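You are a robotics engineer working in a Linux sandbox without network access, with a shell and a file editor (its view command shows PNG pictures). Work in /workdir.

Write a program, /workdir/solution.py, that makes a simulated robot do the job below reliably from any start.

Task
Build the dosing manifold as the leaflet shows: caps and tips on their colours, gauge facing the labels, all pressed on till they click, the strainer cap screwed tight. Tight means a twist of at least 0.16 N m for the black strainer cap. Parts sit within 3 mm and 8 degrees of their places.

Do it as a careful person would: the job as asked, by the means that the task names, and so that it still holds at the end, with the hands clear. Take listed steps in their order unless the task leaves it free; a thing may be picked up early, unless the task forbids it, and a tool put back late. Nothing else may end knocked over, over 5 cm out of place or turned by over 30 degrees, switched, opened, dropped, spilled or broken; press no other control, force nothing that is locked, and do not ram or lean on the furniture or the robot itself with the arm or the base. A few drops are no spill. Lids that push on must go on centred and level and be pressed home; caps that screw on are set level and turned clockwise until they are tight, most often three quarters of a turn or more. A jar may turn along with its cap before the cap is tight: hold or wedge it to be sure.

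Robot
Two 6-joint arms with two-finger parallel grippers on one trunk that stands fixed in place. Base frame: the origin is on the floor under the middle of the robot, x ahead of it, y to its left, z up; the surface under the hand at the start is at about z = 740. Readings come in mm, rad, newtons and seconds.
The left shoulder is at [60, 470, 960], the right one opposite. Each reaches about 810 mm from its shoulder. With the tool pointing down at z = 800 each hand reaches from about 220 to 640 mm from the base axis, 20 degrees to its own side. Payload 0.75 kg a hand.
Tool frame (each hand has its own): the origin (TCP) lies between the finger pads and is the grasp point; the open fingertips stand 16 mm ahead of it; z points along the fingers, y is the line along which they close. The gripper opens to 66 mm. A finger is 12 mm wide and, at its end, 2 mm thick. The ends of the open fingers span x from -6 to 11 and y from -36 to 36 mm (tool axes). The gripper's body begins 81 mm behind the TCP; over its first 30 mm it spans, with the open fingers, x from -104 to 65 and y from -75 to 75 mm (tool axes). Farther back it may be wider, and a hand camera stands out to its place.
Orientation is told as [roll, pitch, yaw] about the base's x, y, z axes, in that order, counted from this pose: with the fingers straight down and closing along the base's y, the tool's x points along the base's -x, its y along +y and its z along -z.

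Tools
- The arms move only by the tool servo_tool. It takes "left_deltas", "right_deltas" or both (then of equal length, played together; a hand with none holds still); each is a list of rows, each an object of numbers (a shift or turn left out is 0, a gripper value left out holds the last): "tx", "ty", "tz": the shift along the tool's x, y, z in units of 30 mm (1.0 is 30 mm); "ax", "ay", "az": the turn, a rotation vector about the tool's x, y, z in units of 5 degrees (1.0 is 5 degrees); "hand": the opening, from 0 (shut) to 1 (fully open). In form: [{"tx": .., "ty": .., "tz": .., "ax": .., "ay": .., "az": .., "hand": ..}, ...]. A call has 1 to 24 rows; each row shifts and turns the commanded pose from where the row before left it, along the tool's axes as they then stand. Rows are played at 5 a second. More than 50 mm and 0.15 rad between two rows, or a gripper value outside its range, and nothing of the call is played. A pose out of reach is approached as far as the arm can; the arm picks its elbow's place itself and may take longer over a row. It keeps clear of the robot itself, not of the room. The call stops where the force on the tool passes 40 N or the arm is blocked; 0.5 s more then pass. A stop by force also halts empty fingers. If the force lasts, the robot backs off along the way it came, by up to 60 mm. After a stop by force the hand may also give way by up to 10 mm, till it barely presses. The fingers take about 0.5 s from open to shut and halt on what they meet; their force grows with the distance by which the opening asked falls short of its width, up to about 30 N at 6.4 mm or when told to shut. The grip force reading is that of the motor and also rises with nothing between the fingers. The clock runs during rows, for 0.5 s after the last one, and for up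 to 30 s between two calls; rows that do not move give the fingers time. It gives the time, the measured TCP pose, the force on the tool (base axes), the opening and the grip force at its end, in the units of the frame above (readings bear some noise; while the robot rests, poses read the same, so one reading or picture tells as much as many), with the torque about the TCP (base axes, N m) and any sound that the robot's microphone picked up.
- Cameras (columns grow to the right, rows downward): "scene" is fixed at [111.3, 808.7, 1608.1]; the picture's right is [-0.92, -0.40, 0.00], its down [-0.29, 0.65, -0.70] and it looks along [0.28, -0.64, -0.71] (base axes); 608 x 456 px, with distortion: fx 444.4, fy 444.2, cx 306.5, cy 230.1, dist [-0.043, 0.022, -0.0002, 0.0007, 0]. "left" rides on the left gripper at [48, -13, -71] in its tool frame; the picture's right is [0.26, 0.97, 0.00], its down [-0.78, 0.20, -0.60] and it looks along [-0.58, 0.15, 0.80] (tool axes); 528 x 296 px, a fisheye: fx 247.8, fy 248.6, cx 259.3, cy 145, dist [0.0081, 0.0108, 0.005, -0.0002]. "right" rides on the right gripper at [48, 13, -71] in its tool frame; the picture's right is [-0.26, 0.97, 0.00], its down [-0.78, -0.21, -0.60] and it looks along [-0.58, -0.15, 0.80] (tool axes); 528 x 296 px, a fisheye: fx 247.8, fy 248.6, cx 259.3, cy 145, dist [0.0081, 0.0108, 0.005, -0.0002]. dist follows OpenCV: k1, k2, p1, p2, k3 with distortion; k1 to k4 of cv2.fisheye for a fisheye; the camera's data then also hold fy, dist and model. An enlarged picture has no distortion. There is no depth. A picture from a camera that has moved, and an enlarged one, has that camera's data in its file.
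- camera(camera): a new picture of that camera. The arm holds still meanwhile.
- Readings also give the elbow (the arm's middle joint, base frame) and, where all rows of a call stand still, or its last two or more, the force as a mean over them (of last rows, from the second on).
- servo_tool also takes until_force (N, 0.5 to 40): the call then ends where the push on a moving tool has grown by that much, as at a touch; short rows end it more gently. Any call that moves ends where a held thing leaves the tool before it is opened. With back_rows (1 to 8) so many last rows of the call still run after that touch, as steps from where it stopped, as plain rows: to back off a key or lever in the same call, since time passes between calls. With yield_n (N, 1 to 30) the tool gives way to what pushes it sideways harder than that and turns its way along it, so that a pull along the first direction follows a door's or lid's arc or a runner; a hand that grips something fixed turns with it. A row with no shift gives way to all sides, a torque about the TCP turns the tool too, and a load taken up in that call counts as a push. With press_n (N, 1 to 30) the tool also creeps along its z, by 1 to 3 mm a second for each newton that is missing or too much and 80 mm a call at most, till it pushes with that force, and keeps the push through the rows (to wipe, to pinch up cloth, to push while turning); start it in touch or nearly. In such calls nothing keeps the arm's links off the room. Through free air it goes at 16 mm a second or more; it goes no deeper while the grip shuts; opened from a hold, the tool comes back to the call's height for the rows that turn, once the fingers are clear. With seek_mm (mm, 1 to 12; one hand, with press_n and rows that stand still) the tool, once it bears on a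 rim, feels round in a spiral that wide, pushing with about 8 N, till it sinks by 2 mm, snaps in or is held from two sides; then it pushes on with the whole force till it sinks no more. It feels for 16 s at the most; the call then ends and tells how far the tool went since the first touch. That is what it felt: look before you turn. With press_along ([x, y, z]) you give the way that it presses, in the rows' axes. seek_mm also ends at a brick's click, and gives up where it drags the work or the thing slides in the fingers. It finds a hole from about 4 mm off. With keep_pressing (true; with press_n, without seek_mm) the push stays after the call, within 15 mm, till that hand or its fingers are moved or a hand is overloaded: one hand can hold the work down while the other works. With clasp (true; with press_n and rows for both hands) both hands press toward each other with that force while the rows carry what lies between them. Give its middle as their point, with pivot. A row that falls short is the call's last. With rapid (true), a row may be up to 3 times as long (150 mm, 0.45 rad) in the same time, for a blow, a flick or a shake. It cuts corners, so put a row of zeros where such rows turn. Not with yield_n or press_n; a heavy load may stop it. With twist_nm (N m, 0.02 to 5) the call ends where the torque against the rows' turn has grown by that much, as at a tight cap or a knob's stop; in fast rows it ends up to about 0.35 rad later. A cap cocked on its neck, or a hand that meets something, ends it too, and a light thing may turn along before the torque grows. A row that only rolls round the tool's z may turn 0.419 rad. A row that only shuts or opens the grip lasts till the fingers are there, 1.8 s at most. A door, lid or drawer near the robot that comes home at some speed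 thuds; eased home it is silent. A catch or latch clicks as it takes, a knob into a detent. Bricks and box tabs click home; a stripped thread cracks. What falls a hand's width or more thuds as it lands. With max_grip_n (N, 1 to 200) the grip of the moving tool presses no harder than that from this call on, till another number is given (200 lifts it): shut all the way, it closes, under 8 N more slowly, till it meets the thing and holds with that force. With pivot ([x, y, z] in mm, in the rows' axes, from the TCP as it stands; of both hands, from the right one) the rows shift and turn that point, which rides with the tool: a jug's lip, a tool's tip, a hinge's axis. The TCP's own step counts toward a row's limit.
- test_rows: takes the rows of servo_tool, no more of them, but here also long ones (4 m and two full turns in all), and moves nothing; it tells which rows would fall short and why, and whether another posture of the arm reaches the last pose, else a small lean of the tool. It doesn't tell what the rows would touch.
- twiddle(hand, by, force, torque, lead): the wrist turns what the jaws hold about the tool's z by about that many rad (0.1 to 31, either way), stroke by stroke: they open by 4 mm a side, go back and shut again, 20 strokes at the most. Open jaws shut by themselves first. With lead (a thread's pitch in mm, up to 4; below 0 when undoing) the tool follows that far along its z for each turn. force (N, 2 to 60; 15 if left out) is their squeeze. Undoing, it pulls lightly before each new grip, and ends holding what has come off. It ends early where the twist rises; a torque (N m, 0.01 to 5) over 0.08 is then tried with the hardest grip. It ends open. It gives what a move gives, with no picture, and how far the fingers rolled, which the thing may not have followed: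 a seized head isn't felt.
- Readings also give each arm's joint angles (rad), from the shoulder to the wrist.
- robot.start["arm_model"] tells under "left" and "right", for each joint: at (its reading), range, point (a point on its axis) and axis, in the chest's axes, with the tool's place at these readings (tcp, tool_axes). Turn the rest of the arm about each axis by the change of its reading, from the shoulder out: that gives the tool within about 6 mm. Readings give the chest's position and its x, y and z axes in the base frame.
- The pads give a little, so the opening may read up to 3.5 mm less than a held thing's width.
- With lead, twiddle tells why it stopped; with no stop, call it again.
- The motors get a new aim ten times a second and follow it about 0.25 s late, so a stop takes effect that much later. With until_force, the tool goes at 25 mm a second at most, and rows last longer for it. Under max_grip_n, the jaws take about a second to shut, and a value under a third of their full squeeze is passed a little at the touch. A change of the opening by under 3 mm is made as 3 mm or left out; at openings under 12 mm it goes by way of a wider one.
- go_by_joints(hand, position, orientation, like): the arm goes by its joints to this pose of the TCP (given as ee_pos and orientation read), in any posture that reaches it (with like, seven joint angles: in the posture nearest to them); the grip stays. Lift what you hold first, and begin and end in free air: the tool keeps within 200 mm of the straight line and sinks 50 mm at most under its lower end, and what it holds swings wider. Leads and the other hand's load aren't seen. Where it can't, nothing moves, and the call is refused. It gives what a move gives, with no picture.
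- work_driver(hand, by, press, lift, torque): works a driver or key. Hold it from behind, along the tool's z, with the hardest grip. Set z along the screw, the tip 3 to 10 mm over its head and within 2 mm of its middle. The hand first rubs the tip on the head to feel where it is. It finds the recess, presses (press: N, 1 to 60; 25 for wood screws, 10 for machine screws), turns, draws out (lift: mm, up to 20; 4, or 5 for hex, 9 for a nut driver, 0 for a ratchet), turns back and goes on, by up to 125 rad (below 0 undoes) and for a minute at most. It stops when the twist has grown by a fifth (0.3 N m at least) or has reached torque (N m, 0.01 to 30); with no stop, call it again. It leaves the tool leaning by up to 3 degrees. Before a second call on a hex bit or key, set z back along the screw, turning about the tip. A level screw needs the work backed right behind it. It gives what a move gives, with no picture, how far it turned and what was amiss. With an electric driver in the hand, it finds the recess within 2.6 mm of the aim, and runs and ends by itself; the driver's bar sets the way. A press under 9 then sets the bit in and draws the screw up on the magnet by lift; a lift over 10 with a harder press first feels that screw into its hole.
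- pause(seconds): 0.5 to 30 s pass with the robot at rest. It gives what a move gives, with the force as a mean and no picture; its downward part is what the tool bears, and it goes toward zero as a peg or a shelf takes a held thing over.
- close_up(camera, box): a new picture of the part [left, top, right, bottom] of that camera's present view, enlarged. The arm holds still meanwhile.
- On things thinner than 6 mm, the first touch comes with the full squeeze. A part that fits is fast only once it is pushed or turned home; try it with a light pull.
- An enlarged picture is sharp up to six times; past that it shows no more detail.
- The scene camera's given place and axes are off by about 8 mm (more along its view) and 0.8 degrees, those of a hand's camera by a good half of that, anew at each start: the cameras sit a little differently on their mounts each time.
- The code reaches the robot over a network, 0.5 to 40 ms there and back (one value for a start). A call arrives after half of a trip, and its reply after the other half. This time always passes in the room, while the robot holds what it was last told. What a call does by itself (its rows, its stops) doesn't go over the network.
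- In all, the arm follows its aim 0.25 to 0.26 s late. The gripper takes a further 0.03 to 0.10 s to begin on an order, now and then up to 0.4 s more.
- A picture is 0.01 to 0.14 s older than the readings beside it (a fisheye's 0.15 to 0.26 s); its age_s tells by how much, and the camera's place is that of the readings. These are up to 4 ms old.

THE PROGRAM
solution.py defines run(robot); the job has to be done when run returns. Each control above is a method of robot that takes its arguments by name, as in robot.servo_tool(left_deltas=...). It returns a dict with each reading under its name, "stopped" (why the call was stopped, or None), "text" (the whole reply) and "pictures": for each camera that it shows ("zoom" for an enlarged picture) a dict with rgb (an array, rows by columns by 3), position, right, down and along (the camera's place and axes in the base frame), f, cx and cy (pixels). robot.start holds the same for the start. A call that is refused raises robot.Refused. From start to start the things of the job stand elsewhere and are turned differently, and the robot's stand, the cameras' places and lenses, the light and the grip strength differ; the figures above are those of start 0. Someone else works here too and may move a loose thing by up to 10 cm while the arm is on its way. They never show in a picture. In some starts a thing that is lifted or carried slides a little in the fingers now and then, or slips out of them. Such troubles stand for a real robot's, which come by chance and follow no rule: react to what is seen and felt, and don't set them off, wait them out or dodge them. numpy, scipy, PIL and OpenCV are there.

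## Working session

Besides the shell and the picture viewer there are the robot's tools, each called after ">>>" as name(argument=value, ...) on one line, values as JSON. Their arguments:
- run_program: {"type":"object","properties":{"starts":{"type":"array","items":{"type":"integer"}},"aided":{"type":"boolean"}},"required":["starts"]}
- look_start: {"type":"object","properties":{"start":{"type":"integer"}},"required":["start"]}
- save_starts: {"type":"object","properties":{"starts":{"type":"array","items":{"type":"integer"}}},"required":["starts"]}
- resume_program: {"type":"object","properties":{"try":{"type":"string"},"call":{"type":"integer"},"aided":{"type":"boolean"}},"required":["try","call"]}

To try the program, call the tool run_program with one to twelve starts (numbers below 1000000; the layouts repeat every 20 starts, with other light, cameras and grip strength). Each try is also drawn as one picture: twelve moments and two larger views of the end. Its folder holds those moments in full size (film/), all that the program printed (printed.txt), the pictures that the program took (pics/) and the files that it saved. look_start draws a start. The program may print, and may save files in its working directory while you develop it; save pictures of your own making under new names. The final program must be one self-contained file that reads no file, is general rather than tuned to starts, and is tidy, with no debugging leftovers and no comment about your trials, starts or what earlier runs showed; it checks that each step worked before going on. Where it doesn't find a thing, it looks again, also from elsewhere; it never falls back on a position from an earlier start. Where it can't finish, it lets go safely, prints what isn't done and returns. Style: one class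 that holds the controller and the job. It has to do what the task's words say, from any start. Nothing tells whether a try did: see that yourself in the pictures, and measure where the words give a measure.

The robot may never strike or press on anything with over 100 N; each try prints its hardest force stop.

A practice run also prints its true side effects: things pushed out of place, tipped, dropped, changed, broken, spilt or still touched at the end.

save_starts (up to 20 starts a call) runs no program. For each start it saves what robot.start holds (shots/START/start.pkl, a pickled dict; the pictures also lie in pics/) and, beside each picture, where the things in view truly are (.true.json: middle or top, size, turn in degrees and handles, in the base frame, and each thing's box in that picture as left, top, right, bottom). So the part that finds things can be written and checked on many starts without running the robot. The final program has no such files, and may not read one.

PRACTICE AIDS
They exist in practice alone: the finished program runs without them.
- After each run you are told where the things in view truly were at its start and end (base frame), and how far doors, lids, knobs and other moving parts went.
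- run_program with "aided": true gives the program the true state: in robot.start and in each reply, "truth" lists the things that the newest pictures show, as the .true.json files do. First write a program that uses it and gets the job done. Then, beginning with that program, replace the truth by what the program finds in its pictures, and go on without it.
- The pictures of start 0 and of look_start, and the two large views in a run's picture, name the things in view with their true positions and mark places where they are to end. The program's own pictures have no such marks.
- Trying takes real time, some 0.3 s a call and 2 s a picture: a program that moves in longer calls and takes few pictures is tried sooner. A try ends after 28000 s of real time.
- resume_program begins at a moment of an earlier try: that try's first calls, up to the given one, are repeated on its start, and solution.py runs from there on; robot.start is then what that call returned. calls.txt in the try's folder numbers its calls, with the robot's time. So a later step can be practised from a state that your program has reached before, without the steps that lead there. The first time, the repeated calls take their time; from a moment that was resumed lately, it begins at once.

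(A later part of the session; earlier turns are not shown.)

```bash
cd /workdir; cut -c1-200 runs/022_start0/log.txt | grep -v ' fit ' | sed -n '/== insert for the red/,/== red cap/p' | head -190
```

```text
== insert for the red socket left lean 27 [615.5 198.5 749.6] [509.0 -14.1 790.7] t 75
    move 79 r d 308  err [-2.9  0.7  1.4] F [9.4 6.5 1.8] w 65.9  
    move 83 l d 313  err [0.8 0.1 0.7] F [-5.4  2.4  3.0] w 35.0  
    move 84 l d 23  err [-0.9  0.9  1.0] F [ 0.9 -0.6  4.8] w 35.0  
    move 92 l d 45  err [-0.7  0.2 -0.6] F [-14.4   6.5   3.1] w 35.0  
    move 94 l d 17  err [-0.3  1.0 -0.2] F [-12.4   6.8   3.2] w 35.0  
    move 95 l d 1  err [0.6 0.4 0.1] F [-16.2   7.4   3.3] w 35.0  
    move 100 l d 25  err [-0.9  1.0 -3.2] F [ 2.5 -1.8 -9.1] w 18.6  
    move 104 l d 250  err [-0.9  1.8 -0.3] F [-15.5  16.8  -0.5] w 18.6  [-6.9  7.5 54.9]
    move 106 l d 12  err [ 0.3  0.3 -0.1] F [-2.9  4.0  3.4] w 18.6  [-5.6  6.0 42.9]
   SIGHT foot [-8.5  4.9 44.1] tilt [ 0.6 -0.0] grip at [ 0.6 -0.8 28.5] lean 26.9 stretch 568
    move 108 l d 19  err [ 2.0 -1.3  2.4] F [-6.9  7.3  2.3] w 18.6  [ 2.2 -1.4 30.4]
    move 110 l d 8  err [ 0.5 -0.8  1.6] F [ 18.6 -19.3  -3.2] w 18.6  [ 0.5 -1.0 24.6]
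   SIGHT foot [-0.1 -0.4 24.2] tilt [-0.1  0.1] grip at [ 1.1 -0.9 28.6] lean 27.0 stretch 573
    move 112 l d 6 push 0.5 err [-0.0 -0.2  0.0] F [-12.0  12.3   3.8] w 18.6  [-0.1 -0.2 18.0]
    move 113 l d 3 push 2 err [ 0.2 -0.4  0.6] F [-8.9  9.8  4.8] w 18.6  [ 0.1 -0.4 15.6]
    move 115 l d 3 push 4 err [ 0.4 -0.4 -1.3] F [ 3.8 -3.4  9.0] w 18.6  [ 0.4 -0.6 11.4]
    move 116 l d 3 push 4 err [ 0.4 -1.0  1.5] F [ 9.0 -9.7 12.0] w 18.6  [ 0.6 -1.4  9.9]
    move 118 l d 3 push 4 err [ 0.4 -1.0  2.9] F [ 2.5 -2.4 11.8] w 18.6  [ 0.6 -1.4  9.8]
    move 119 l d 3 push 7 err [ 0.4 -0.8  1.5] F [-7.3  8.2 12.4] w 18.6  [ 0.5 -1.1  8.3]
    move 121 l d 3 push 7 err [ 0.4 -1.1  2.3] F [-2.1  2.6 13.5] w 18.6  [ 0.5 -1.4  7.6]
    move 122 l d 3 push 10 err [ 0.3 -0.4 -3.1] F [-9.0  8.5 13.5] w 18.6  [ 0.2 -0.4  1.5]
    move 124 l d 3 push 10 err [ 0.4 -0.5  2.9] F [ 5.5 -6.6 20.1] w 18.6  [ 0.3 -0.6  1.4]
    move 125 l d 3 push 13 err [ 0.4 -0.5  3.0] F [-4.7  6.4 20.3] w 18.6  [ 0.4 -0.6  1.4]
    move 127 l d 3 push 16 err [ 0.4 -0.5  3.0] F [-6.9  8.3 24.8] w 18.6  [ 0.4 -0.6  1.4]
    move 128 l d 3 push 19 err [ 0.4 -0.5  3.0] F [-14.7  16.5  23.7] w 18.6  [ 0.3 -0.6  1.4]
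    move 130 l d 3 push 22 err [ 0.4 -0.4  3.0] F [-5.5  7.3 29.3] w 18.6  [ 0.3 -0.5  1.4]
    move 132 l d 3 push 25 err [ 0.4 -0.4  2.9] F [-6.5  8.0 33.8] w 18.6  [ 0.3 -0.6  1.3]
    move 133 l d 3 push 28 err [ 0.4 -0.3  2.9] F [-1.9  3.7 35.5] w 18.6  [ 0.2 -0.5  1.2]
    move 134 l d 3 push 31 err [ 0.3 -0.5  2.4] F [-5.8  5.7 -0.2] w 18.6 ['stopped in row 3 (left hand): the force on the tool passed its limit at 40 N (the readings are from after the stop); the com
    move 136 l d 3 push 34 err [ 0.2 -0.3  3.2] F [-0.9  1.2 32.3] w 18.6  [-0.1 -0.6  0.8]
 seated False [-0.1 -0.6  0.8]
    move 138 l d 0 push 0 err [-0.1 -0.1  3.0] F [-15.6  18.1 -12.4] w 18.6  
    move 142 l d 12  err [ 2.2 -2.0 15.4] F [ 3.5 -3.5 -7.6] w 30.7  
 FINAL insert for the red socket 0.90 [-1.1  0.6  2.9] [  0.4   1.1 -19.9]
== insert for the yellow socket left lean 39 [613.9 134.4 746.5] [508.3 -70.1 790.7] t 142
    move 146 l d 186  err [ 1.6 -1.1  6.6] F [15.5 -8.8 -4.2] w 34.6  
    move 148 l d 51  err [ 0.1 -1.2  3.8] F [ 1.7 -0.8  4.9] w 34.6  
    move 156 l d 45  err [-0.0  0.2  1.3] F [-13.9   9.1   4.0] w 34.6  
    move 158 l d 19  err [ 0.0 -0.9  1.9] F [-14.9   7.8   3.9] w 34.6  
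    move 159 l d 2  err [ 0.3 -0.2  1.0] F [-5.5  2.3  2.1] w 34.6  
    move 161 l d 1  err [-0.0  0.1  0.3] F [-7.1  5.2  4.0] w 34.6  
    move 165 l d 25  err [-0.6  0.3 -1.0] F [ 1.4  0.0 -8.5] w 19.0  
    move 170 l d 237  err [ 1.6  1.4 -0.7] F [-15.9  16.8  -0.6] w 19.0  [-4.7 10.7 67.2]
    move 172 l d 26  err [ 0.7 -1.8  1.7] F [ 3.8 -3.3  4.7] w 19.0  [-5.7  7.6 42.7]
   SIGHT foot [-5.5  7.9 43.3] tilt [ 0.1 -0.2] grip at [-0.5 -0.6 27.9] lean 38.8 stretch 567
    move 174 l d 18  err [-0.1  0.0 -1.1] F [-16.0  18.3   1.5] w 19.0  [-0.2  0.2 26.9]
    move 175 l d 4  err [-0.3 -0.3  0.6] F [-4.4  5.0  3.8] w 19.0  [-0.5 -0.3 23.6]
   SIGHT foot [-1.0 -0.1 23.6] tilt [ 0.2 -0.1] grip at [-0.3 -0.1 27.7] lean 38.8 stretch 574
    move 176 l d 1  err [-0.6 -0.3  0.4] F [-16.6  17.6   1.2] w 19.0  [-0.6 -0.3 23.4]
    move 178 l d 1  err [-0.5 -0.4  0.4] F [-9.2  9.1  1.3] w 19.0  [-0.5 -0.4 23.4]
    move 179 l d 1  err [-1.5  0.6 -3.4] F [ 7.6 -7.7  2.6] w 19.0  [-1.5  0.8 19.6]
   SIGHT foot [-1.3  0.8 19.5] tilt [ 0.1 -0.2] grip at [-0.5 -0.4 27.6] lean 38.8 stretch 573
    move 181 l d 4  err [-1.0  0.6 -2.8] F [-11.0  13.3  -0.1] w 19.0  [-1.1  0.7 20.1]
    move 182 l d 3  err [-0.2  0.6 -0.8] F [ 2.6 -2.7 -8.2] w 19.0  [-0.3  0.7 22.2]
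    move 183 l d 1  err [0.4 0.0 1.4] F [ 12.5 -13.4  -6.0] w 19.0  [ 0.5 -0.1 24.4]
   SIGHT foot [ 0.3  0.0 24.3] tilt [-0.1  0.1] grip at [-0.6 -0.3 27.7] lean 38.8 stretch 574
    move 185 l d 6 push 0.5 err [-0.1  1.1  1.4] F [-15.4  15.9   3.8] w 18.9  [-0.2  1.1 19.4]
    move 187 l d 3 push 2 err [ 0.3 -0.2  2.1] F [-12.0  13.3   4.6] w 18.9  [ 0.5 -0.4 18.6]
    move 188 l d 3 push 4 err [-0.0  0.5 -0.8] F [ 3.8 -4.4  7.3] w 18.9  [ 0.1  0.5 14.7]
    move 190 l d 3 push 4 err [0.1 0.4 1.4] F [-7.4  8.2  9.0] w 18.9  [ 0.2  0.4 13.2]
    move 191 l d 3 push 4 err [0.3 0.3 2.7] F [ 2.7 -1.6  9.2] w 18.9  [ 0.4  0.3 12.9]
    move 193 l d 3 push 7 err [0.0 0.3 0.9] F [-10.9  11.5  11.5] w 18.8  [ 0.4  0.4 10.8]
    move 194 l d 3 push 7 err [0.1 0.2 3.0] F [-2.9  3.1 14.5] w 18.8  [ 0.4  0.2 10.8]
    move 196 l d 3 push 10 err [-0.1  0.1  2.1] F [-5.1  4.9 15.8] w 18.8  [0.2 0.2 9.9]
    move 197 l d 3 push 13 err [-0.3  0.1  1.7] F [-0.2 -0.4 17.6] w 18.8  [0.2 0.3 8.6]
    move 199 l d 3 push 13 err [-0.4  0.1  2.7] F [-2.5  1.7 17.4] w 18.8  [0.2 0.3 8.3]
    move 200 l d 3 push 16 err [-0.4  0.1  2.1] F [ 8.6 -9.6 20.6] w 18.8  [0.3 0.4 7.4]
    move 202 l d 3 push 19 err [-0.9  0.0  1.9] F [-3.6  2.8 21.8] w 18.8  [0.1 0.6 6.3]
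    move 204 l d 3 push 22 err [-0.8 -0.2  0.3] F [-8.9  7.7 23.1] w 18.8  [0.3 0.6 3.7]
    move 206 l d 3 push 22 err [-0.9 -0.1  1.7] F [-11.1   9.5  24.4] w 18.8  [0.4 0.8 2.4]
    move 208 l d 3 push 22 err [-0.8 -0.2  2.8] F [-13.2  12.0  27.1] w 18.8  [0.4 0.7 2.2]
    move 210 l d 3 push 25 err [-0.8 -0.2  2.8] F [-1.3 -0.8 31.5] w 18.8  [0.5 0.9 2.0]
    move 211 l d 3 push 28 err [-0.9 -0.3  2.6] F [-7.8  8.1  0.0] w 18.8 ['stopped in row 4 (left hand): the force on the tool passed its limit at 40 N (the readings are from after the stop); the com
    move 214 l d 3 push 31 err [-1.0 -0.0  3.1] F [-13.0  10.4  29.0] w 18.8  [0.7 1.1 1.9]
    move 216 l d 3 push 34 err [-1.3 -0.1  3.0] F [-12.9  10.2  30.5] w 18.8  [0.7 1.4 2.0]
 seated False [0.7 1.4 2.0]
    move 218 l d 0 push 0 err [ 0.2 -0.0 -0.2] F [  3.1  -3.7 -11.2] w 18.8  
    move 222 l d 12  err [ 4.0 -3.7 22.6] F [ 21.8 -23.7  -4.6] w 30.7  
 FINAL insert for the yellow socket 0.97 [0.2 1.0 0.8] [  1.4  -3.2 -31.4]
== insert for the blue socket right lean 15 [ 608.6 -276.0  749.2] [ 507.6 -126.1  790.7] t 222
    move 227 l d 434  err [-0.7 -1.4  1.6] F [ 9.8 -7.2 -0.6] w 30.7  
    move 231 r d 308  err [-1.3 -1.5 -1.1] F [-15.4  -4.9   0.9] w 35.0  
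    move 233 r d 29  err [ 1.0 -0.7 -0.1] F [ 2.2 -0.3  4.1] w 35.0  
    move 248 r d 41  err [ 1.6  1.0 -0.2] F [-7.7 -3.5  2.5] w 35.0  
    move 250 r d 17  err [-0.7  0.5 -1.1] F [-15.1  -5.9   4.1] w 35.0  
    move 251 r d 1  err [ 1.5 -0.6 -0.0] F [-6.7 -2.2  2.1] w 35.0  
    move 252 r d 2  err [ 0.4 -0.7 -1.4] F [20.6  7.3 -6.2] w 35.0  
    move 254 r d 2  err [1.2 0.0 1.6] F [ 9.9  3.4 -6.1] w 35.0  
    move 255 r d 2  err [0.7 0.3 0.6] F [19.4  6.1 -6.1] w 35.0  
    move 259 r d 25  err [-0.5  0.2 -1.3] F [ 1.3 -0.4 -8.4] w 18.6  
    move 264 r d 197  err [ 0.8 -1.0 -0.4] F [-13.6 -10.3  -1.4] w 18.6  [-2.9 -4.1 67.5]
    move 266 r d 23  err [0.7 0.1 1.4] F [1.2 1.8 3.9] w 18.6  [-3.0 -2.7 45.8]
   SIGHT foot [-1.7 -2.6 45.6] tilt [0.1 0.1] grip at [ 0.7  0.5 28.0] lean 14.9 stretch 523
    move 268 r d 18  err [ 0.4 -0.3 -2.8] F [5.5 3.2 4.0] w 18.6  [ 0.4 -0.3 25.2]
    move 269 r d 2  err [ 0.2 -0.2  0.5] F [1.6 1.4 2.9] w 18.6  [ 0.3 -0.1 23.5]
   SIGHT foot [ 0.4 -0.2 23.6] tilt [-0.1 -0.1] grip at [ 0.6  0.6 27.9] lean 15.0 stretch 520
    move 271 r d 6 push 0.5 err [-0.1 -0.5  0.9] F [2.6 2.6 4.2] w 18.6  [ 0.0 -0.3 18.9]
    move 272 r d 3 push 2 err [ 0.0 -0.3  2.4] F [-1.6 -2.0  7.4] w 18.6  [ 0.2 -0.0 18.3]
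    move 274 r d 3 push 4 err [ 0.1 -0.3  2.9] F [-0.6 -0.1 10.3] w 18.6  [ 0.3 -0.0 18.2]
    move 276 r d 3 push 6 err [ 0.2 -0.2  0.8] F [-1.0 -1.2  9.0] w 18.6  [ 0.3  0.1 16.0]
    move 277 r d 3 push 4 err [ 0.2 -0.2  3.0] F [-2.4 -2.1  9.8] w 18.6  [ 0.3  0.1 16.0]
    move 279 r d 3 push 7 err [ 0.2 -0.3  1.1] F [ 5.1  3.8 11.8] w 18.6  [ 0.4 -0.1 14.1]
    move 280 r d 3 push 7 err [ 0.0 -0.3  2.4] F [-3.3 -3.1 13.0] w 18.6  [ 0.3 -0.2 13.5]
    move 282 r d 3 push 10 err [ 0.3 -0.3  1.7] F [ 0.4 -1.2 15.2] w 18.6  [ 0.5 -0.3 12.2]
    move 283 r d 3 push 10 err [0.3 0.0 1.9] F [ 0.5 -0.5 15.0] w 18.6  [ 0.5  0.0 11.1]
    move 285 r d 3 push 13 err [0.1 0.0 1.9] F [ 5.3  4.2 18.4] w 18.6  [ 0.3  0.0 10.0]
    move 286 r d 3 push 16 err [ 0.3 -0.6  0.7] F [-3.5 -2.8 18.1] w 18.6  [ 0.5 -0.5  7.7]
    move 288 r d 3 push 16 err [ 0.4 -0.3  1.4] F [-2.4 -1.0 19.6] w 18.6  [ 0.6 -0.3  6.1]
    move 289 r d 3 push 16 err [ 0.2 -0.3  1.8] F [ 5.1  3.5 19.5] w 18.6  [ 0.3 -0.3  5.0]
    move 291 r d 3 push 19 err [ 0.3 -0.0  0.5] F [11.9  8.1 20.0] w 18.6  [ 0.6 -0.1  2.5]
    move 292 r d 3 push 19 err [ 0.6 -0.1  2.0] F [ 9.0  7.6 24.8] w 18.6  [ 0.8 -0.2  1.5]
    move 294 r d 3 push 22 err [ 0.6 -0.1  2.6] F [-6.3 -5.0 26.5] w 18.6  [ 0.9 -0.3  1.1]
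    move 296 r d 3 push 25 err [ 0.6 -0.1  2.9] F [-1.2 -0.6 31.1] w 18.6  [ 0.9 -0.2  1.0]
    move 297 r d 3 push 28 err [ 0.4 -0.3  2.5] F [ 7.5  5.6 34.4] w 18.6  [ 0.8 -0.4  0.5]
    move 298 r d 3 push 31 err [ 0.3 -0.4  2.6] F [-4.0 -3.0 34.9] w 18.6  [ 0.7 -0.7  0.1]
    move 300 r d 3 push 34 err [ 0.0 -0.4  1.7] F [ 7.4  6.6 38.9] w 18.6  [ 0.4 -0.6 -1.2]
 seated False [ 0.4 -0.6 -1.2]
    move 302 r d 0 push 0 err [-0.5 -0.2  0.6] F [ 1.2  1.3 -3.7] w 18.6  
    move 306 r d 12  err [-0.9 -0.4  1.5] F [ 1.2  1.4 -7.7] w 30.7  
 FINAL insert for the blue socket 0.81 [ 0.4 -0.2  0.4] [ 0.3 -3.2 20.6]
== insert for the green socket right lean 15 [ 607.5 -339.9  749.9] [ 506.9 -182.1  790.7] t 306
    move 310 r d 236  err [-2.2  0.9 -0.6] F [-13.8  -3.7   1.6] w 34.6  
    move 312 r d 28  err [ 1.3 -2.1  0.4] F [-1.5 -0.5  3.3] w 34.6  
    move 328 r d 43  err [ 1.8  2.4 -0.1] F [-12.2  -3.7   2.0] w 34.6  
    move 330 r d 17  err [0.3 1.4 0.9] F [-14.1  -2.5   3.4] w 34.6  
    move 332 r d 2  err [ 0.3  1.3 -0.2] F [-2.9 -0.2  3.7] w 34.6  
    move 333 r d 1  err [-0.2  0.0 -0.1] F [19.0  4.0 -6.1] w 34.6  
    move 337 r d 25  err [-0.9  0.2 -1.6] F [ 2.4  0.4 -7.9] w 19.0  
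    move 342 r d 207  err [ 1.0 -0.9  1.1] F [ 9.3  5.8 -3.8] w 19.0  [-2.8 -3.0 69.0]
    move 344 r d 24  err [0.9 0.4 1.4] F [2.7 1.8 4.5] w 19.0  [-2.4 -1.6 45.9]
   SIGHT foot [-2.6 -1.2 46.6] tilt [-0.2 -0.2] grip at [-0.0  0.3 28.1] lean 13.5 stretch 494
    move 346 r d 19  err [-0.2  0.3  0.6] F [-8.3 -5.7  1.7] w 19.0  [-0.3  0.2 28.6]
    move 347 r d 6  err [-0.6 -0.4  0.3] F [1.4 0.6 4.9] w 19.0  [-0.5 -0.4 23.3]
   SIGHT foot [-0.5 -0.6 23.0] tilt [-0.2  0.0] grip at [ 0.0  0.2 28.2] lean 13.5 stretch 492
    move 349 r d 5 push 0.5 err [-0.3  0.3 -0.1] F [1.4 0.1 6.6] w 19.0  [-0.0  0.4 17.9]
    move 351 r d 3 push 2 err [-0.3  0.4  1.5] F [-0.7 -0.1  8.6] w 19.0  [-0.0  0.5 16.4]
    move 352 r d 3 push 4 err [-0.0  0.2  1.6] F [-5.4 -2.6 11.1] w 19.0  [ 0.2  0.3 15.0]
    move 354 r d 3 push 4 err [-0.0  0.4  1.7] F [-3.5 -1.8 10.7] w 19.0  [ 0.2  0.4 13.8]
    move 355 r d 3 push 4 err [0.1 0.5 2.4] F [-2.8 -1.8 12.5] w 19.0  [ 0.2  0.5 13.2]
    move 357 r d 3 push 7 err [0.7 0.8 1.6] F [-0.7 -0.1 16.2] w 19.0  [ 1.0  0.9 11.7]
    move 358 r d 3 push 7 err [0.8 0.9 2.9] F [ 2.8  1.3 15.6] w 18.9  [ 1.0  1.0 11.6]
    move 360 r d 3 push 10 err [0.6 0.7 1.5] F [ 0.0  0.6 17.4] w 18.9  [ 0.8  0.8 10.1]
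    move 361 r d 3 push 10 err [0.6 0.7 2.4] F [ 0.5  0.4 17.3] w 18.9  [0.7 0.8 9.5]
    move 363 r d 3 push 13 err [0.5 0.5 0.1] F [ 3.0  2.1 17.6] w 18.8  [0.6 0.5 6.7]
    move 364 r d 3 push 13 err [0.4 0.8 0.6] F [ 5.4  4.3 18.8] w 18.8  [0.5 0.7 4.3]
    move 366 r d 3 push 13 err [0.3 0.6 0.3] F [ 6.1  3.4 18.6] w 18.8  [0.4 0.5 1.6]
    move 368 r d 3 push 13 err [0.6 0.3 1.9] F [ 3.5  2.2 21.7] w 18.8  [0.7 0.3 0.5]
    move 369 r d 3 push 16 err [0.6 0.2 2.8] F [ 1.4  1.8 26.2] w 18.8  [0.8 0.3 0.3]
    move 371 r d 3 push 19 err [0.6 0.2 2.8] F [-2.0 -1.2 27.8] w 18.8  [0.9 0.2 0.1]
    move 372 r d 3 push 22 err [0.5 0.5 3.0] F [ 5.0  2.9 32.5] w 18.8  [0.7 0.5 0.1]
    move 374 r d 3 push 25 err [0.4 0.5 2.6] F [ 4.3  3.3 33.0] w 18.8  [ 0.8  0.4 -0.3]
    move 375 r d 3 push 28 err [0.5 0.7 2.8] F [ 3.7  3.2 35.1] w 18.8  [ 0.9  0.6 -0.5]
    move 377 r d 3 push 31 err [0.1 0.5 2.2] F [-4.2 -1.9 35.5] w 18.8  [ 0.5  0.3 -1.3]
    move 378 r d 3 push 34 err [-0.0  0.1  1.9] F [-3.7 -2.9 39.5] w 18.6  [ 0.3 -0.1 -2.4]
 seated False [ 0.3 -0.1 -2.4]
    move 380 r d 0 push 0 err [-0.3  0.3  0.7] F [7.2 5.0 0.5] w 18.6  
    move 384 r d 12  err [-0.2  0.2 -0.8] F [ 4.2  1.5 -6.3] w 30.7  
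 FINAL insert for the green socket 0.80 [0.7 0.5 0.1] [ 0.5 -3.5 23.8]
== red cap right lean 21 [ 443.6 -278.8  745.8] [509.0 -14.1 790.7] t 384
```

View /workdir/runs/022_start0/film.png

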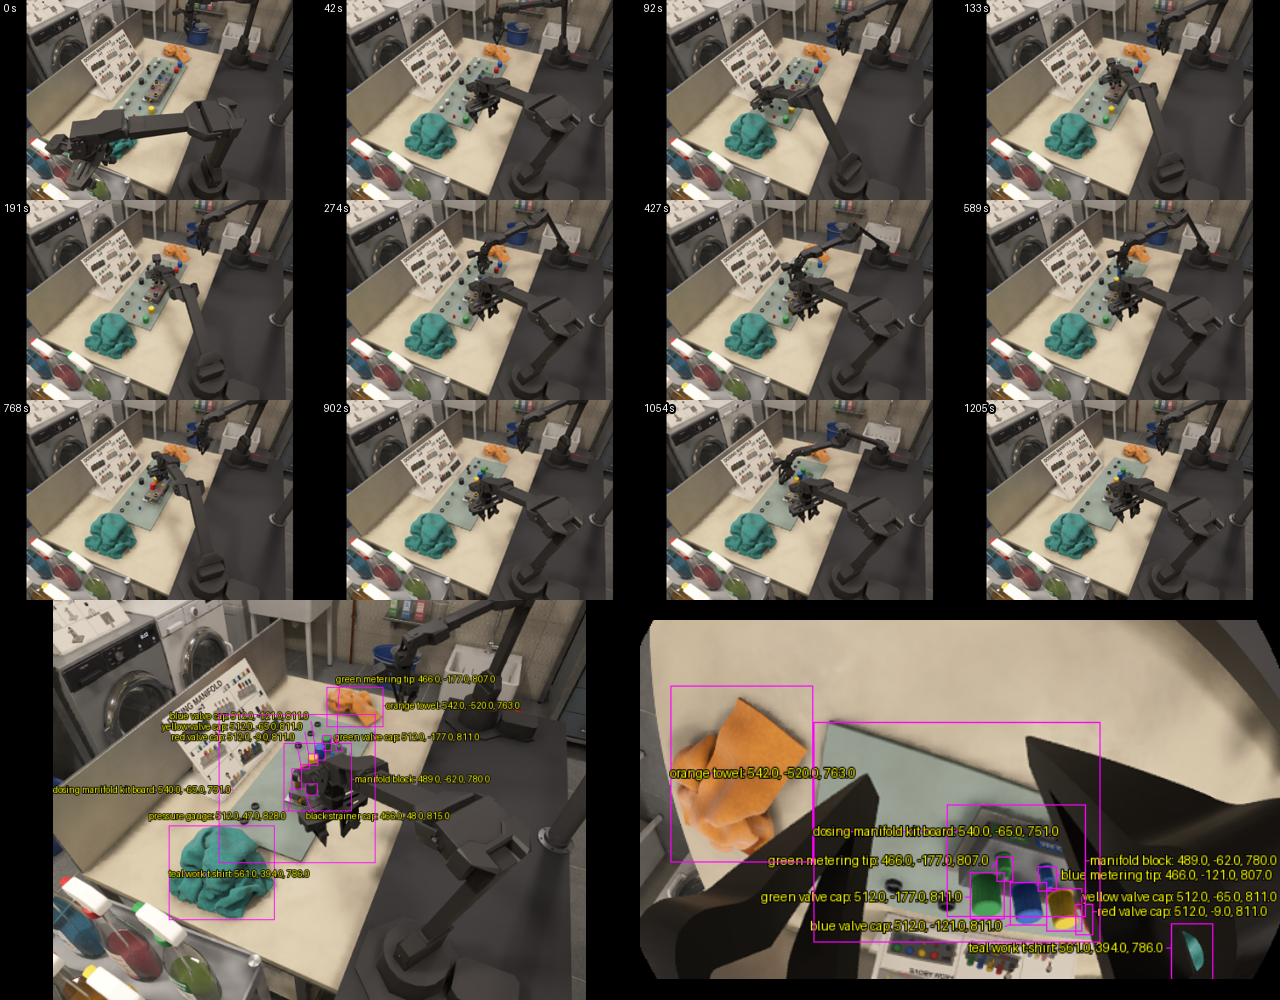

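```bash
cd /workdir; grep -n "stopped" runs/022_start0/log.txt | cut -c1-600; grep -n -i "stop" runs/022_start0/calls.txt | cut -c1-700 | head; sed -n 70,76p runs/022_start0/calls.txt | cut -c1-300;  cut -c1-160 runs/022_start0/log.txt | grep -v ' fit ' | sed -n '/== red cap/,/== yellow cap right/p' | head -70
```

```text
493:    move 134 l d 3 push 31 err [ 0.3 -0.5  2.4] F [-5.8  5.7 -0.2] w 18.6 ['stopped in row 3 (left hand): the force on the tool passed its limit at 40 N (the readings are from after the stop); the commanded pose is now the measured one'] [ 0.0 -0.7  0.6]
591:    move 211 l d 3 push 28 err [-0.9 -0.3  2.6] F [-7.8  8.1  0.0] w 18.8 ['stopped in row 4 (left hand): the force on the tool passed its limit at 40 N (the readings are from after the stop); the commanded pose is now the measured one'] [0.9 1.1 1.7]
70 137.6 s servo_tool
71 138.9 s servo_tool
72 139.9 s pause
73 141.7 s servo_tool
74 141.7 s close_up
75 141.7 s close_up
76 145.6 s servo_tool
== red cap right lean 21 [ 443.6 -278.8  745.8] [509.0 -14.1 790.7] t 384
    move 388 r d 140  err [ 1.2 -0.3  0.5] F [11.5  6.1 -2.5] w 47.6  
    move 390 r d 39  err [-1.4  2.1  0.2] F [1.0 1.8 5.2] w 47.6  
    move 398 r d 39  err [-1.0 -0.1 -0.2] F [-7.8 -3.8  3.9] w 47.6  
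    move 400 r d 17  err [ 0.2 -0.1  1.0] F [-7.5 -3.5  2.7] w 47.6  
    move 401 r d 1  err [ 0.3 -0.3  0.6] F [2.3 0.6 3.3] w 47.6  
    move 405 r d 25  err [-0.1 -0.6 -1.4] F [ 0.0 -0.8 -9.4] w 31.6  
    move 410 r d 282  err [-1.5 -0.6  0.5] F [-14.5 -15.1  -1.3] w 31.6  [-6.0 -5.2 66.3]
    move 412 r d 8  err [-0.9  0.5 -0.3] F [-12.4 -12.3  -0.3] w 31.6  [-5.5 -4.2 58.5]
   SIGHT foot [-6.1 -4.6 58.1] tilt [0.1 0.0] grip at [ 0.8  0.6 25.4] lean 21.1 stretch 572
    move 414 r d 17  err [ 0.4  2.1 -0.4] F [-16.7 -16.7  -1.3] w 31.6  [ 0.4  2.2 42.6]
    move 415 r d 5  err [ 0.1  0.2 -0.7] F [21.1 21.4 -2.1] w 31.6  [ 0.2 -0.0 37.3]
   SIGHT foot [-0.5 -0.2 37.3] tilt [-0.1  0.3] grip at [ 1.2  0.1 25.2] lean 21.1 stretch 576
    move 418 r d 20 push 0.5 err [-0.4 -1.0  0.2] F [2.4 2.4 4.1] w 31.6  [-0.4 -1.1 17.2]
    move 420 r d 3 push 2 err [-0.6 -0.8 -2.7] F [-12.4 -12.4   0.5] w 31.6  [-0.5 -0.9 11.5]
    move 421 r d 3 push 4 err [-0.7 -0.7 -2.7] F [-0.8 -0.4  4.9] w 31.6  [-0.7 -0.8  5.8]
    move 423 r d 3 push 4 err [-0.5 -0.5 -1.6] F [-6.5 -6.3  5.3] w 31.6  [-0.6 -0.6  1.2]
    move 424 r d 3 push 4 err [-0.2 -0.2  2.8] F [ 3.7  4.7 11.1] w 31.6  [-0.2 -0.2  1.0]
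    move 426 r d 3 push 7 err [ 0.0 -0.1  2.8] F [-7.7 -8.2 13.8] w 31.6  [-0.0 -0.1  0.8]
    move 427 r d 3 push 10 err [ 0.1 -0.1  2.8] F [ -9.2 -10.7  16.1] w 31.6  [ 0.1 -0.1  0.6]
    move 429 r d 3 push 13 err [ 0.1 -0.1  2.9] F [ 9.6 11.1 23.1] w 31.6  [0.2 0.1 0.5]
    move 430 r d 3 push 16 err [ 0.1 -0.0  2.9] F [ 3.5  4.4 25.2] w 31.6  [0.3 0.1 0.4]
    move 432 r d 3 push 19 err [ 0.1 -0.1  2.9] F [-3.2 -2.6 27.9] w 31.6  [ 0.2 -0.0  0.3]
    move 434 r d 3 push 22 err [0.4 0.2 2.1] F [11.8 14.2 30.1] w 31.6 ['heard: snap'] [ 0.6  0.3 -0.6]
 seated True [ 0.6  0.3 -0.6]
    move 435 r d 0 push 0 err [-0.2 -0.2  0.5] F [16.1 16.6  0.1] w 31.6  
    move 439 r d 12  err [0.2 0.5 1.7] F [ 8.2  9.6 -6.2] w 43.5  
 FINAL red cap 0.79 [ 0.5  0.1 -0.1] [-0.3  0.2 32.1]
== yellow cap left lean 9 [449.0 140.2 747.4] [350.0   0.0 750.7] t 439
    move 445 r d 372  err [ 2.1 -0.4  0.7] F [ 9.1  5.7 -1.2] w 43.5  
    move 448 l d 227  err [3.3 1.9 0.1] F [-12.1   9.3  -0.1] w 47.7  
    move 450 l d 36  err [-0.7  0.4 -0.1] F [ 3.6 -2.2  4.7] w 47.7  
    move 461 l d 39  err [-0.6 -0.9  0.3] F [-10.9   9.0   1.9] w 47.7  
    move 463 l d 18  err [-1.0 -0.5 -0.8] F [-10.4   7.9   3.9] w 47.7  
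    move 464 l d 1  err [-1.4  0.3 -1.8] F [ 13.0 -10.9  -6.8] w 47.7  
    move 465 l d 2  err [-1.6  0.7 -1.4] F [-8.9  6.6  1.8] w 47.7  
    move 467 l d 2  err [-1.5  0.6 -1.3] F [-7.9  6.9  0.1] w 47.7  
    move 468 l d 2  err [-1.0  0.6 -1.1] F [-7.9  6.7  1.9] w 47.7  
    move 472 l d 25  err [-0.4 -0.1  0.3] F [-0.7 -0.9 -8.8] w 32.1  
    move 476 l d 189  err [-0.2 -0.3  0.4] F [-9.8 16.3 -0.9] w 32.1  [ -1.7   1.9 111.3]
    move 479 l d 82  err [-0.2  0.3  1.2] F [-0.5  0.6  3.5] w 32.1  [-1.6  2.6 31.0]
    move 481 l d 27  err [ 0.4 -0.1  0.8] F [-8.8 14.7  1.8] w 32.1  [ 0.4 -0.1  4.8]
    move 483 l d 4 push 0.5 err [-0.8  1.6 -3.2] F [-7.0 11.4  3.1] w 32.1  [-1.0  2.0 -2.4]
    move 484 l d 4 push 0.5 err [-0.4  1.5 -1.3] F [-4.6  7.7  4.0] w 32.1  [-0.6  1.9 -7.7]
    move 486 l d 4 push 0.5 err [ 0.8 -0.2  2.9] F [-1.6  2.9  7.6] w 32.1  [ 0.8 -0.1 -8.8]
    move 488 l d 4 push 0.5 err [ 0.9 -0.4  3.9] F [-5.2  6.0  9.6] w 32.1  [ 0.9 -0.4 -8.9]
    move 489 l d 0 push 0 err [ 0.5 -0.5 -0.1] F [ 0.1  1.0 -2.3] w 32.1  
    move 493 l d 12  err [-0.4  0.7 -2.5] F [ 0.7 -1.1 -8.0] w 44.1  
== yellow cap right lean 15 [351.2  -0.6 741.5] [508.3 -70.1 790.7] t 493
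```

```bash
cd /workdir; grep -B3 snap runs/022_start0/log.txt | grep -v ' fit ' | cut -c1-150; cut -c1-160 runs/022_start0/log.txt | grep -v ' fit ' | sed -n '/== strainer cap left/,/== gauge/p'; grep -rh "passed its limit" runs/*/printed.txt runs/*/log.txt | cut -c1-900 | sort | uniq | tail -3
```

```text
    move 429 r d 3 push 13 err [ 0.1 -0.1  2.9] F [ 9.6 11.1 23.1] w 31.6  [0.2 0.1 0.5]
    move 430 r d 3 push 16 err [ 0.1 -0.0  2.9] F [ 3.5  4.4 25.2] w 31.6  [0.3 0.1 0.4]
    move 432 r d 3 push 19 err [ 0.1 -0.1  2.9] F [-3.2 -2.6 27.9] w 31.6  [ 0.2 -0.0  0.3]
    move 434 r d 3 push 22 err [0.4 0.2 2.1] F [11.8 14.2 30.1] w 31.6 ['heard: snap'] [ 0.6  0.3 -0.6]
--
    move 532 r d 3 push 4 err [ 0.4  0.2 -1.2] F [9.4 7.1 8.7] w 31.6  [0.3 0.2 0.9]
    move 534 r d 3 push 4 err [0.8 0.6 2.8] F [ 4.7  3.6 12.7] w 31.6  [0.8 0.7 0.7]
    move 535 r d 3 push 7 err [0.9 0.5 2.9] F [ 0.4 -0.3 14.6] w 31.6  [0.9 0.6 0.6]
    move 537 r d 3 push 10 err [0.7 0.1 2.0] F [ 6.4  4.7 18.4] w 31.6 ['heard: snap'] [ 0.8  0.3 -0.5]
--
    move 623 r d 3 push 4 err [0.3 0.6 2.9] F [ 3.7  1.7 11.7] w 31.6  [0.5 0.6 0.8]
    move 624 r d 3 push 7 err [0.7 0.5 2.5] F [ 4.8  3.9 16.6] w 31.6  [0.9 0.6 0.2]
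    move 626 r d 3 push 10 err [0.6 0.5 2.8] F [-0.3 -1.3 17.8] w 31.6  [0.9 0.6 0.1]
    move 628 r d 3 push 13 err [0.7 0.0 2.2] F [-5.5 -4.1 18.6] w 31.6 ['heard: snap'] [ 0.9  0.1 -0.7]
--
    move 728 r d 3 push 4 err [-0.3 -0.7 -0.8] F [ 0.6 -0.4  7.9] w 32.3  [-0.3 -0.7  1.4]
    move 730 r d 3 push 4 err [-0.0 -0.5  2.5] F [-2.2 -1.9 12.3] w 32.3  [ 0.1 -0.5  0.8]
    move 731 r d 3 push 7 err [ 0.4 -0.0  2.4] F [-0.8 -0.8 16.1] w 32.3  [0.7 0.2 0.2]
    move 733 r d 3 push 10 err [ 0.5 -0.2  2.0] F [ 0.4  0.3 19.1] w 32.3 ['heard: snap'] [ 0.8 -0.0 -0.8]
--
    move 781 l d 3 push 7 err [ 0.2 -0.4  2.0] F [ 6.5 -7.7 15.6] w 13.9  [ 0.3 -0.5  8.4]
    move 783 l d 3 push 10 err [ 0.2 -0.3  2.8] F [-2.0  2.5 18.1] w 13.9  [ 0.2 -0.5  8.2]
    move 784 l d 3 push 13 err [ 0.2 -0.3  2.7] F [-8.1 10.3 19.4] w 13.9  [ 0.2 -0.5  7.9]
    move 786 l d 3 push 16 err [-0.0  0.2 -0.9] F [  9.1 -10.4  21.4] w 13.9 ['heard: snap'] [-0.1  0.0  4.0]
--
    move 834 r d 3 push 4 err [-0.2  0.0  2.6] F [ 3.8  3.6 11.6] w 13.6  [-0.2  0.0  9.7]
    move 836 r d 3 push 7 err [-0.1 -0.1  2.0] F [-4.6 -4.4 13.7] w 13.6  [-0.1 -0.1  8.7]
    move 837 r d 3 push 10 err [-0.1 -0.1  2.2] F [-4.9 -4.4 15.3] w 13.6  [-0.1 -0.0  7.9]
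    move 839 r d 3 push 13 err [-0.3  0.0 -0.8] F [-1.4 -1.1 18.1] w 13.6 ['heard: snap'] [-0.3  0.0  4.1]
--
    move 887 l d 3 push 4 err [-0.3  0.0  1.1] F [-2.1  0.0  8.5] w 13.4  [-0.2  0.1 10.3]
    move 888 l d 3 push 4 err [-0.4  0.1  1.8] F [ 3.9 -5.6 10.4] w 13.4  [-0.3  0.2  9.1]
    move 890 l d 3 push 7 err [-0.2  0.1  2.1] F [-3.6  4.5 13.2] w 13.4  [-0.0  0.2  8.2]
    move 892 l d 3 push 10 err [-0.4  0.2 -0.8] F [-4.4  5.0 14.6] w 13.4 ['heard: snap'] [-0.2  0.3  4.4]
--
    move 943 r d 3 push 2 err [ 0.2 -0.1  0.3] F [0.8 0.8 7.3] w 13.7  [ 0.1 -0.2 10.7]
    move 945 r d 3 push 4 err [-0.1 -0.1  1.3] F [-0.3 -1.1 11.6] w 13.7  [-0.1 -0.2  9.0]
    move 946 r d 3 push 4 err [ 0.1 -0.1  2.1] F [-0.3 -0.8 14.6] w 13.7  [ 0.2 -0.1  8.1]
    move 948 r d 3 push 7 err [-0.1 -0.3 -0.6] F [ 0.3  0.1 12.3] w 13.7 ['heard: snap'] [-0.0 -0.3  4.5]
--
    move 1189 r d 3 push 2 err [ 0.8  0.2 -0.1] F [-11.3 -13.4   8.0] w 38.6  [0.7 0.2 5.7]
    move 1191 r d 3 push 4 err [1.3 0.3 2.8] F [-14.4 -19.4  10.1] w 38.6  [1.2 0.3 5.5]
    move 1192 r d 3 push 7 err [ 1.5 -0.1  2.6] F [-4.6 -5.1 13.9] w 38.6  [1.3 0.2 5.1]
    move 1194 r d 3 push 10 err [ 1.2 -0.1  1.9] F [ 7.5  9.1 19.7] w 38.6 ['heard: snap'] [0.6 0.2 4.0]
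== strainer cap left lean 9 [350.1   1.5 740.5] [463.7  42.5 790.7] t 1087
    move 1092 r d 342  err [ 0.0 -0.2  1.0] F [ 7.7  6.6 -1.2] w 46.2  
    move 1096 l d 308  err [1.8 0.8 0.8] F [-8.9 14.0 -0.7] w 50.5  
    move 1098 l d 44  err [ 0.1 -1.0  1.3] F [ 1.0 -2.1  4.7] w 50.5  
    move 1102 l d 42  err [-2.5 -0.9  1.2] F [-5.9  8.6  4.5] w 50.5  
    move 1104 l d 19  err [-1.5  1.0 -0.9] F [-8.3 12.7  4.1] w 50.5  
    move 1106 l d 2  err [-1.2  0.3 -1.1] F [-8.6 13.7  3.0] w 50.5  
    move 1107 l d 2  err [-0.5  0.6 -0.7] F [-9.4 14.6  2.9] w 50.5  
    move 1111 l d 25  err [ 0.7 -0.4 -2.6] F [ 0.2 -0.7 -7.9] w 34.4  
    move 1115 l d 152  err [-0.5  0.8 -1.9] F [-11.6  11.3   0.1] w 34.4  [-2.3  2.6 69.0]
    move 1117 l d 12  err [ 1.3 -0.2  1.4] F [-2.4  2.1  3.1] w 34.4  [-0.3  1.6 58.2]
   SIGHT foot [-1.1  0.6 56.3] tilt [ 0.9 -0.4] grip at [-0.8  0.5 23.4] lean 8.8 stretch 573
    move 1119 l d 16  err [-0.3 -0.1  1.0] F [ 4.2 -3.2  4.0] w 34.4  [-0.3 -0.2 41.0]
    move 1121 l d 6  err [-0.5 -0.4  2.0] F [ 0.1 -0.2  4.0] w 34.4  [-0.5 -0.5 37.0]
   SIGHT foot [ 0.0  0.1 36.7] tilt [ 0.2 -0.2] grip at [-0.9  0.3 23.4] lean 9.3 stretch 566
    move 1124 l d 23 push 0.5 err [-0.0 -0.2 -0.2] F [-0.2 -0.1  3.3] w 34.4  [-0.1 -0.1 13.3]
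    move 1126 l d 3 push 2 err [-0.4  0.3 -2.3] F [ 3.5 -2.7  4.8] w 34.4  [-0.4  0.3  8.0]
    move 1128 l d 4 push 3 err [-0.0  0.3  2.1] F [-9.4 10.3  8.5] w 34.4  [0.0 0.3 6.1]
    move 1129 l d 4 push 3 err [0.1 0.2 4.0] F [-12.9  12.4  12.1] w 34.4  [0.1 0.2 6.1]
 seated False [0.1 0.2 6.1]
    move 1130 l d 0 push 0 err [-0.2  0.1 -0.0] F [ 0.0  0.1 -4.1] w 34.4  
    move 1134 l d 12  err [ 0.1  0.6 -2.1] F [ 1.7 -0.7 -8.3] w 46.3  
 FINAL strainer cap 0.59 [-0.5  0.2  5.9] [ 0.2  0.6 17.5]
== gauge right lean 30 [ 620.8 -191.9  748.0] [509.7  41.9 790.7] t 1134
STOPPED stopped in row 4 (left hand): the force on the tool passed its limit at 46 N (the readings are from after the stop); the commanded pose is now the measured one
STOPPED stopped in row 4 (left hand): the force on the tool passed its limit at 58 N (the readings are from after the stop); the commanded pose is now the measured one
STOPPED stopped in row 7 (left hand): the force on the tool passed its limit at 40 N (the readings are from after the stop); the commanded pose is now the measured one
```

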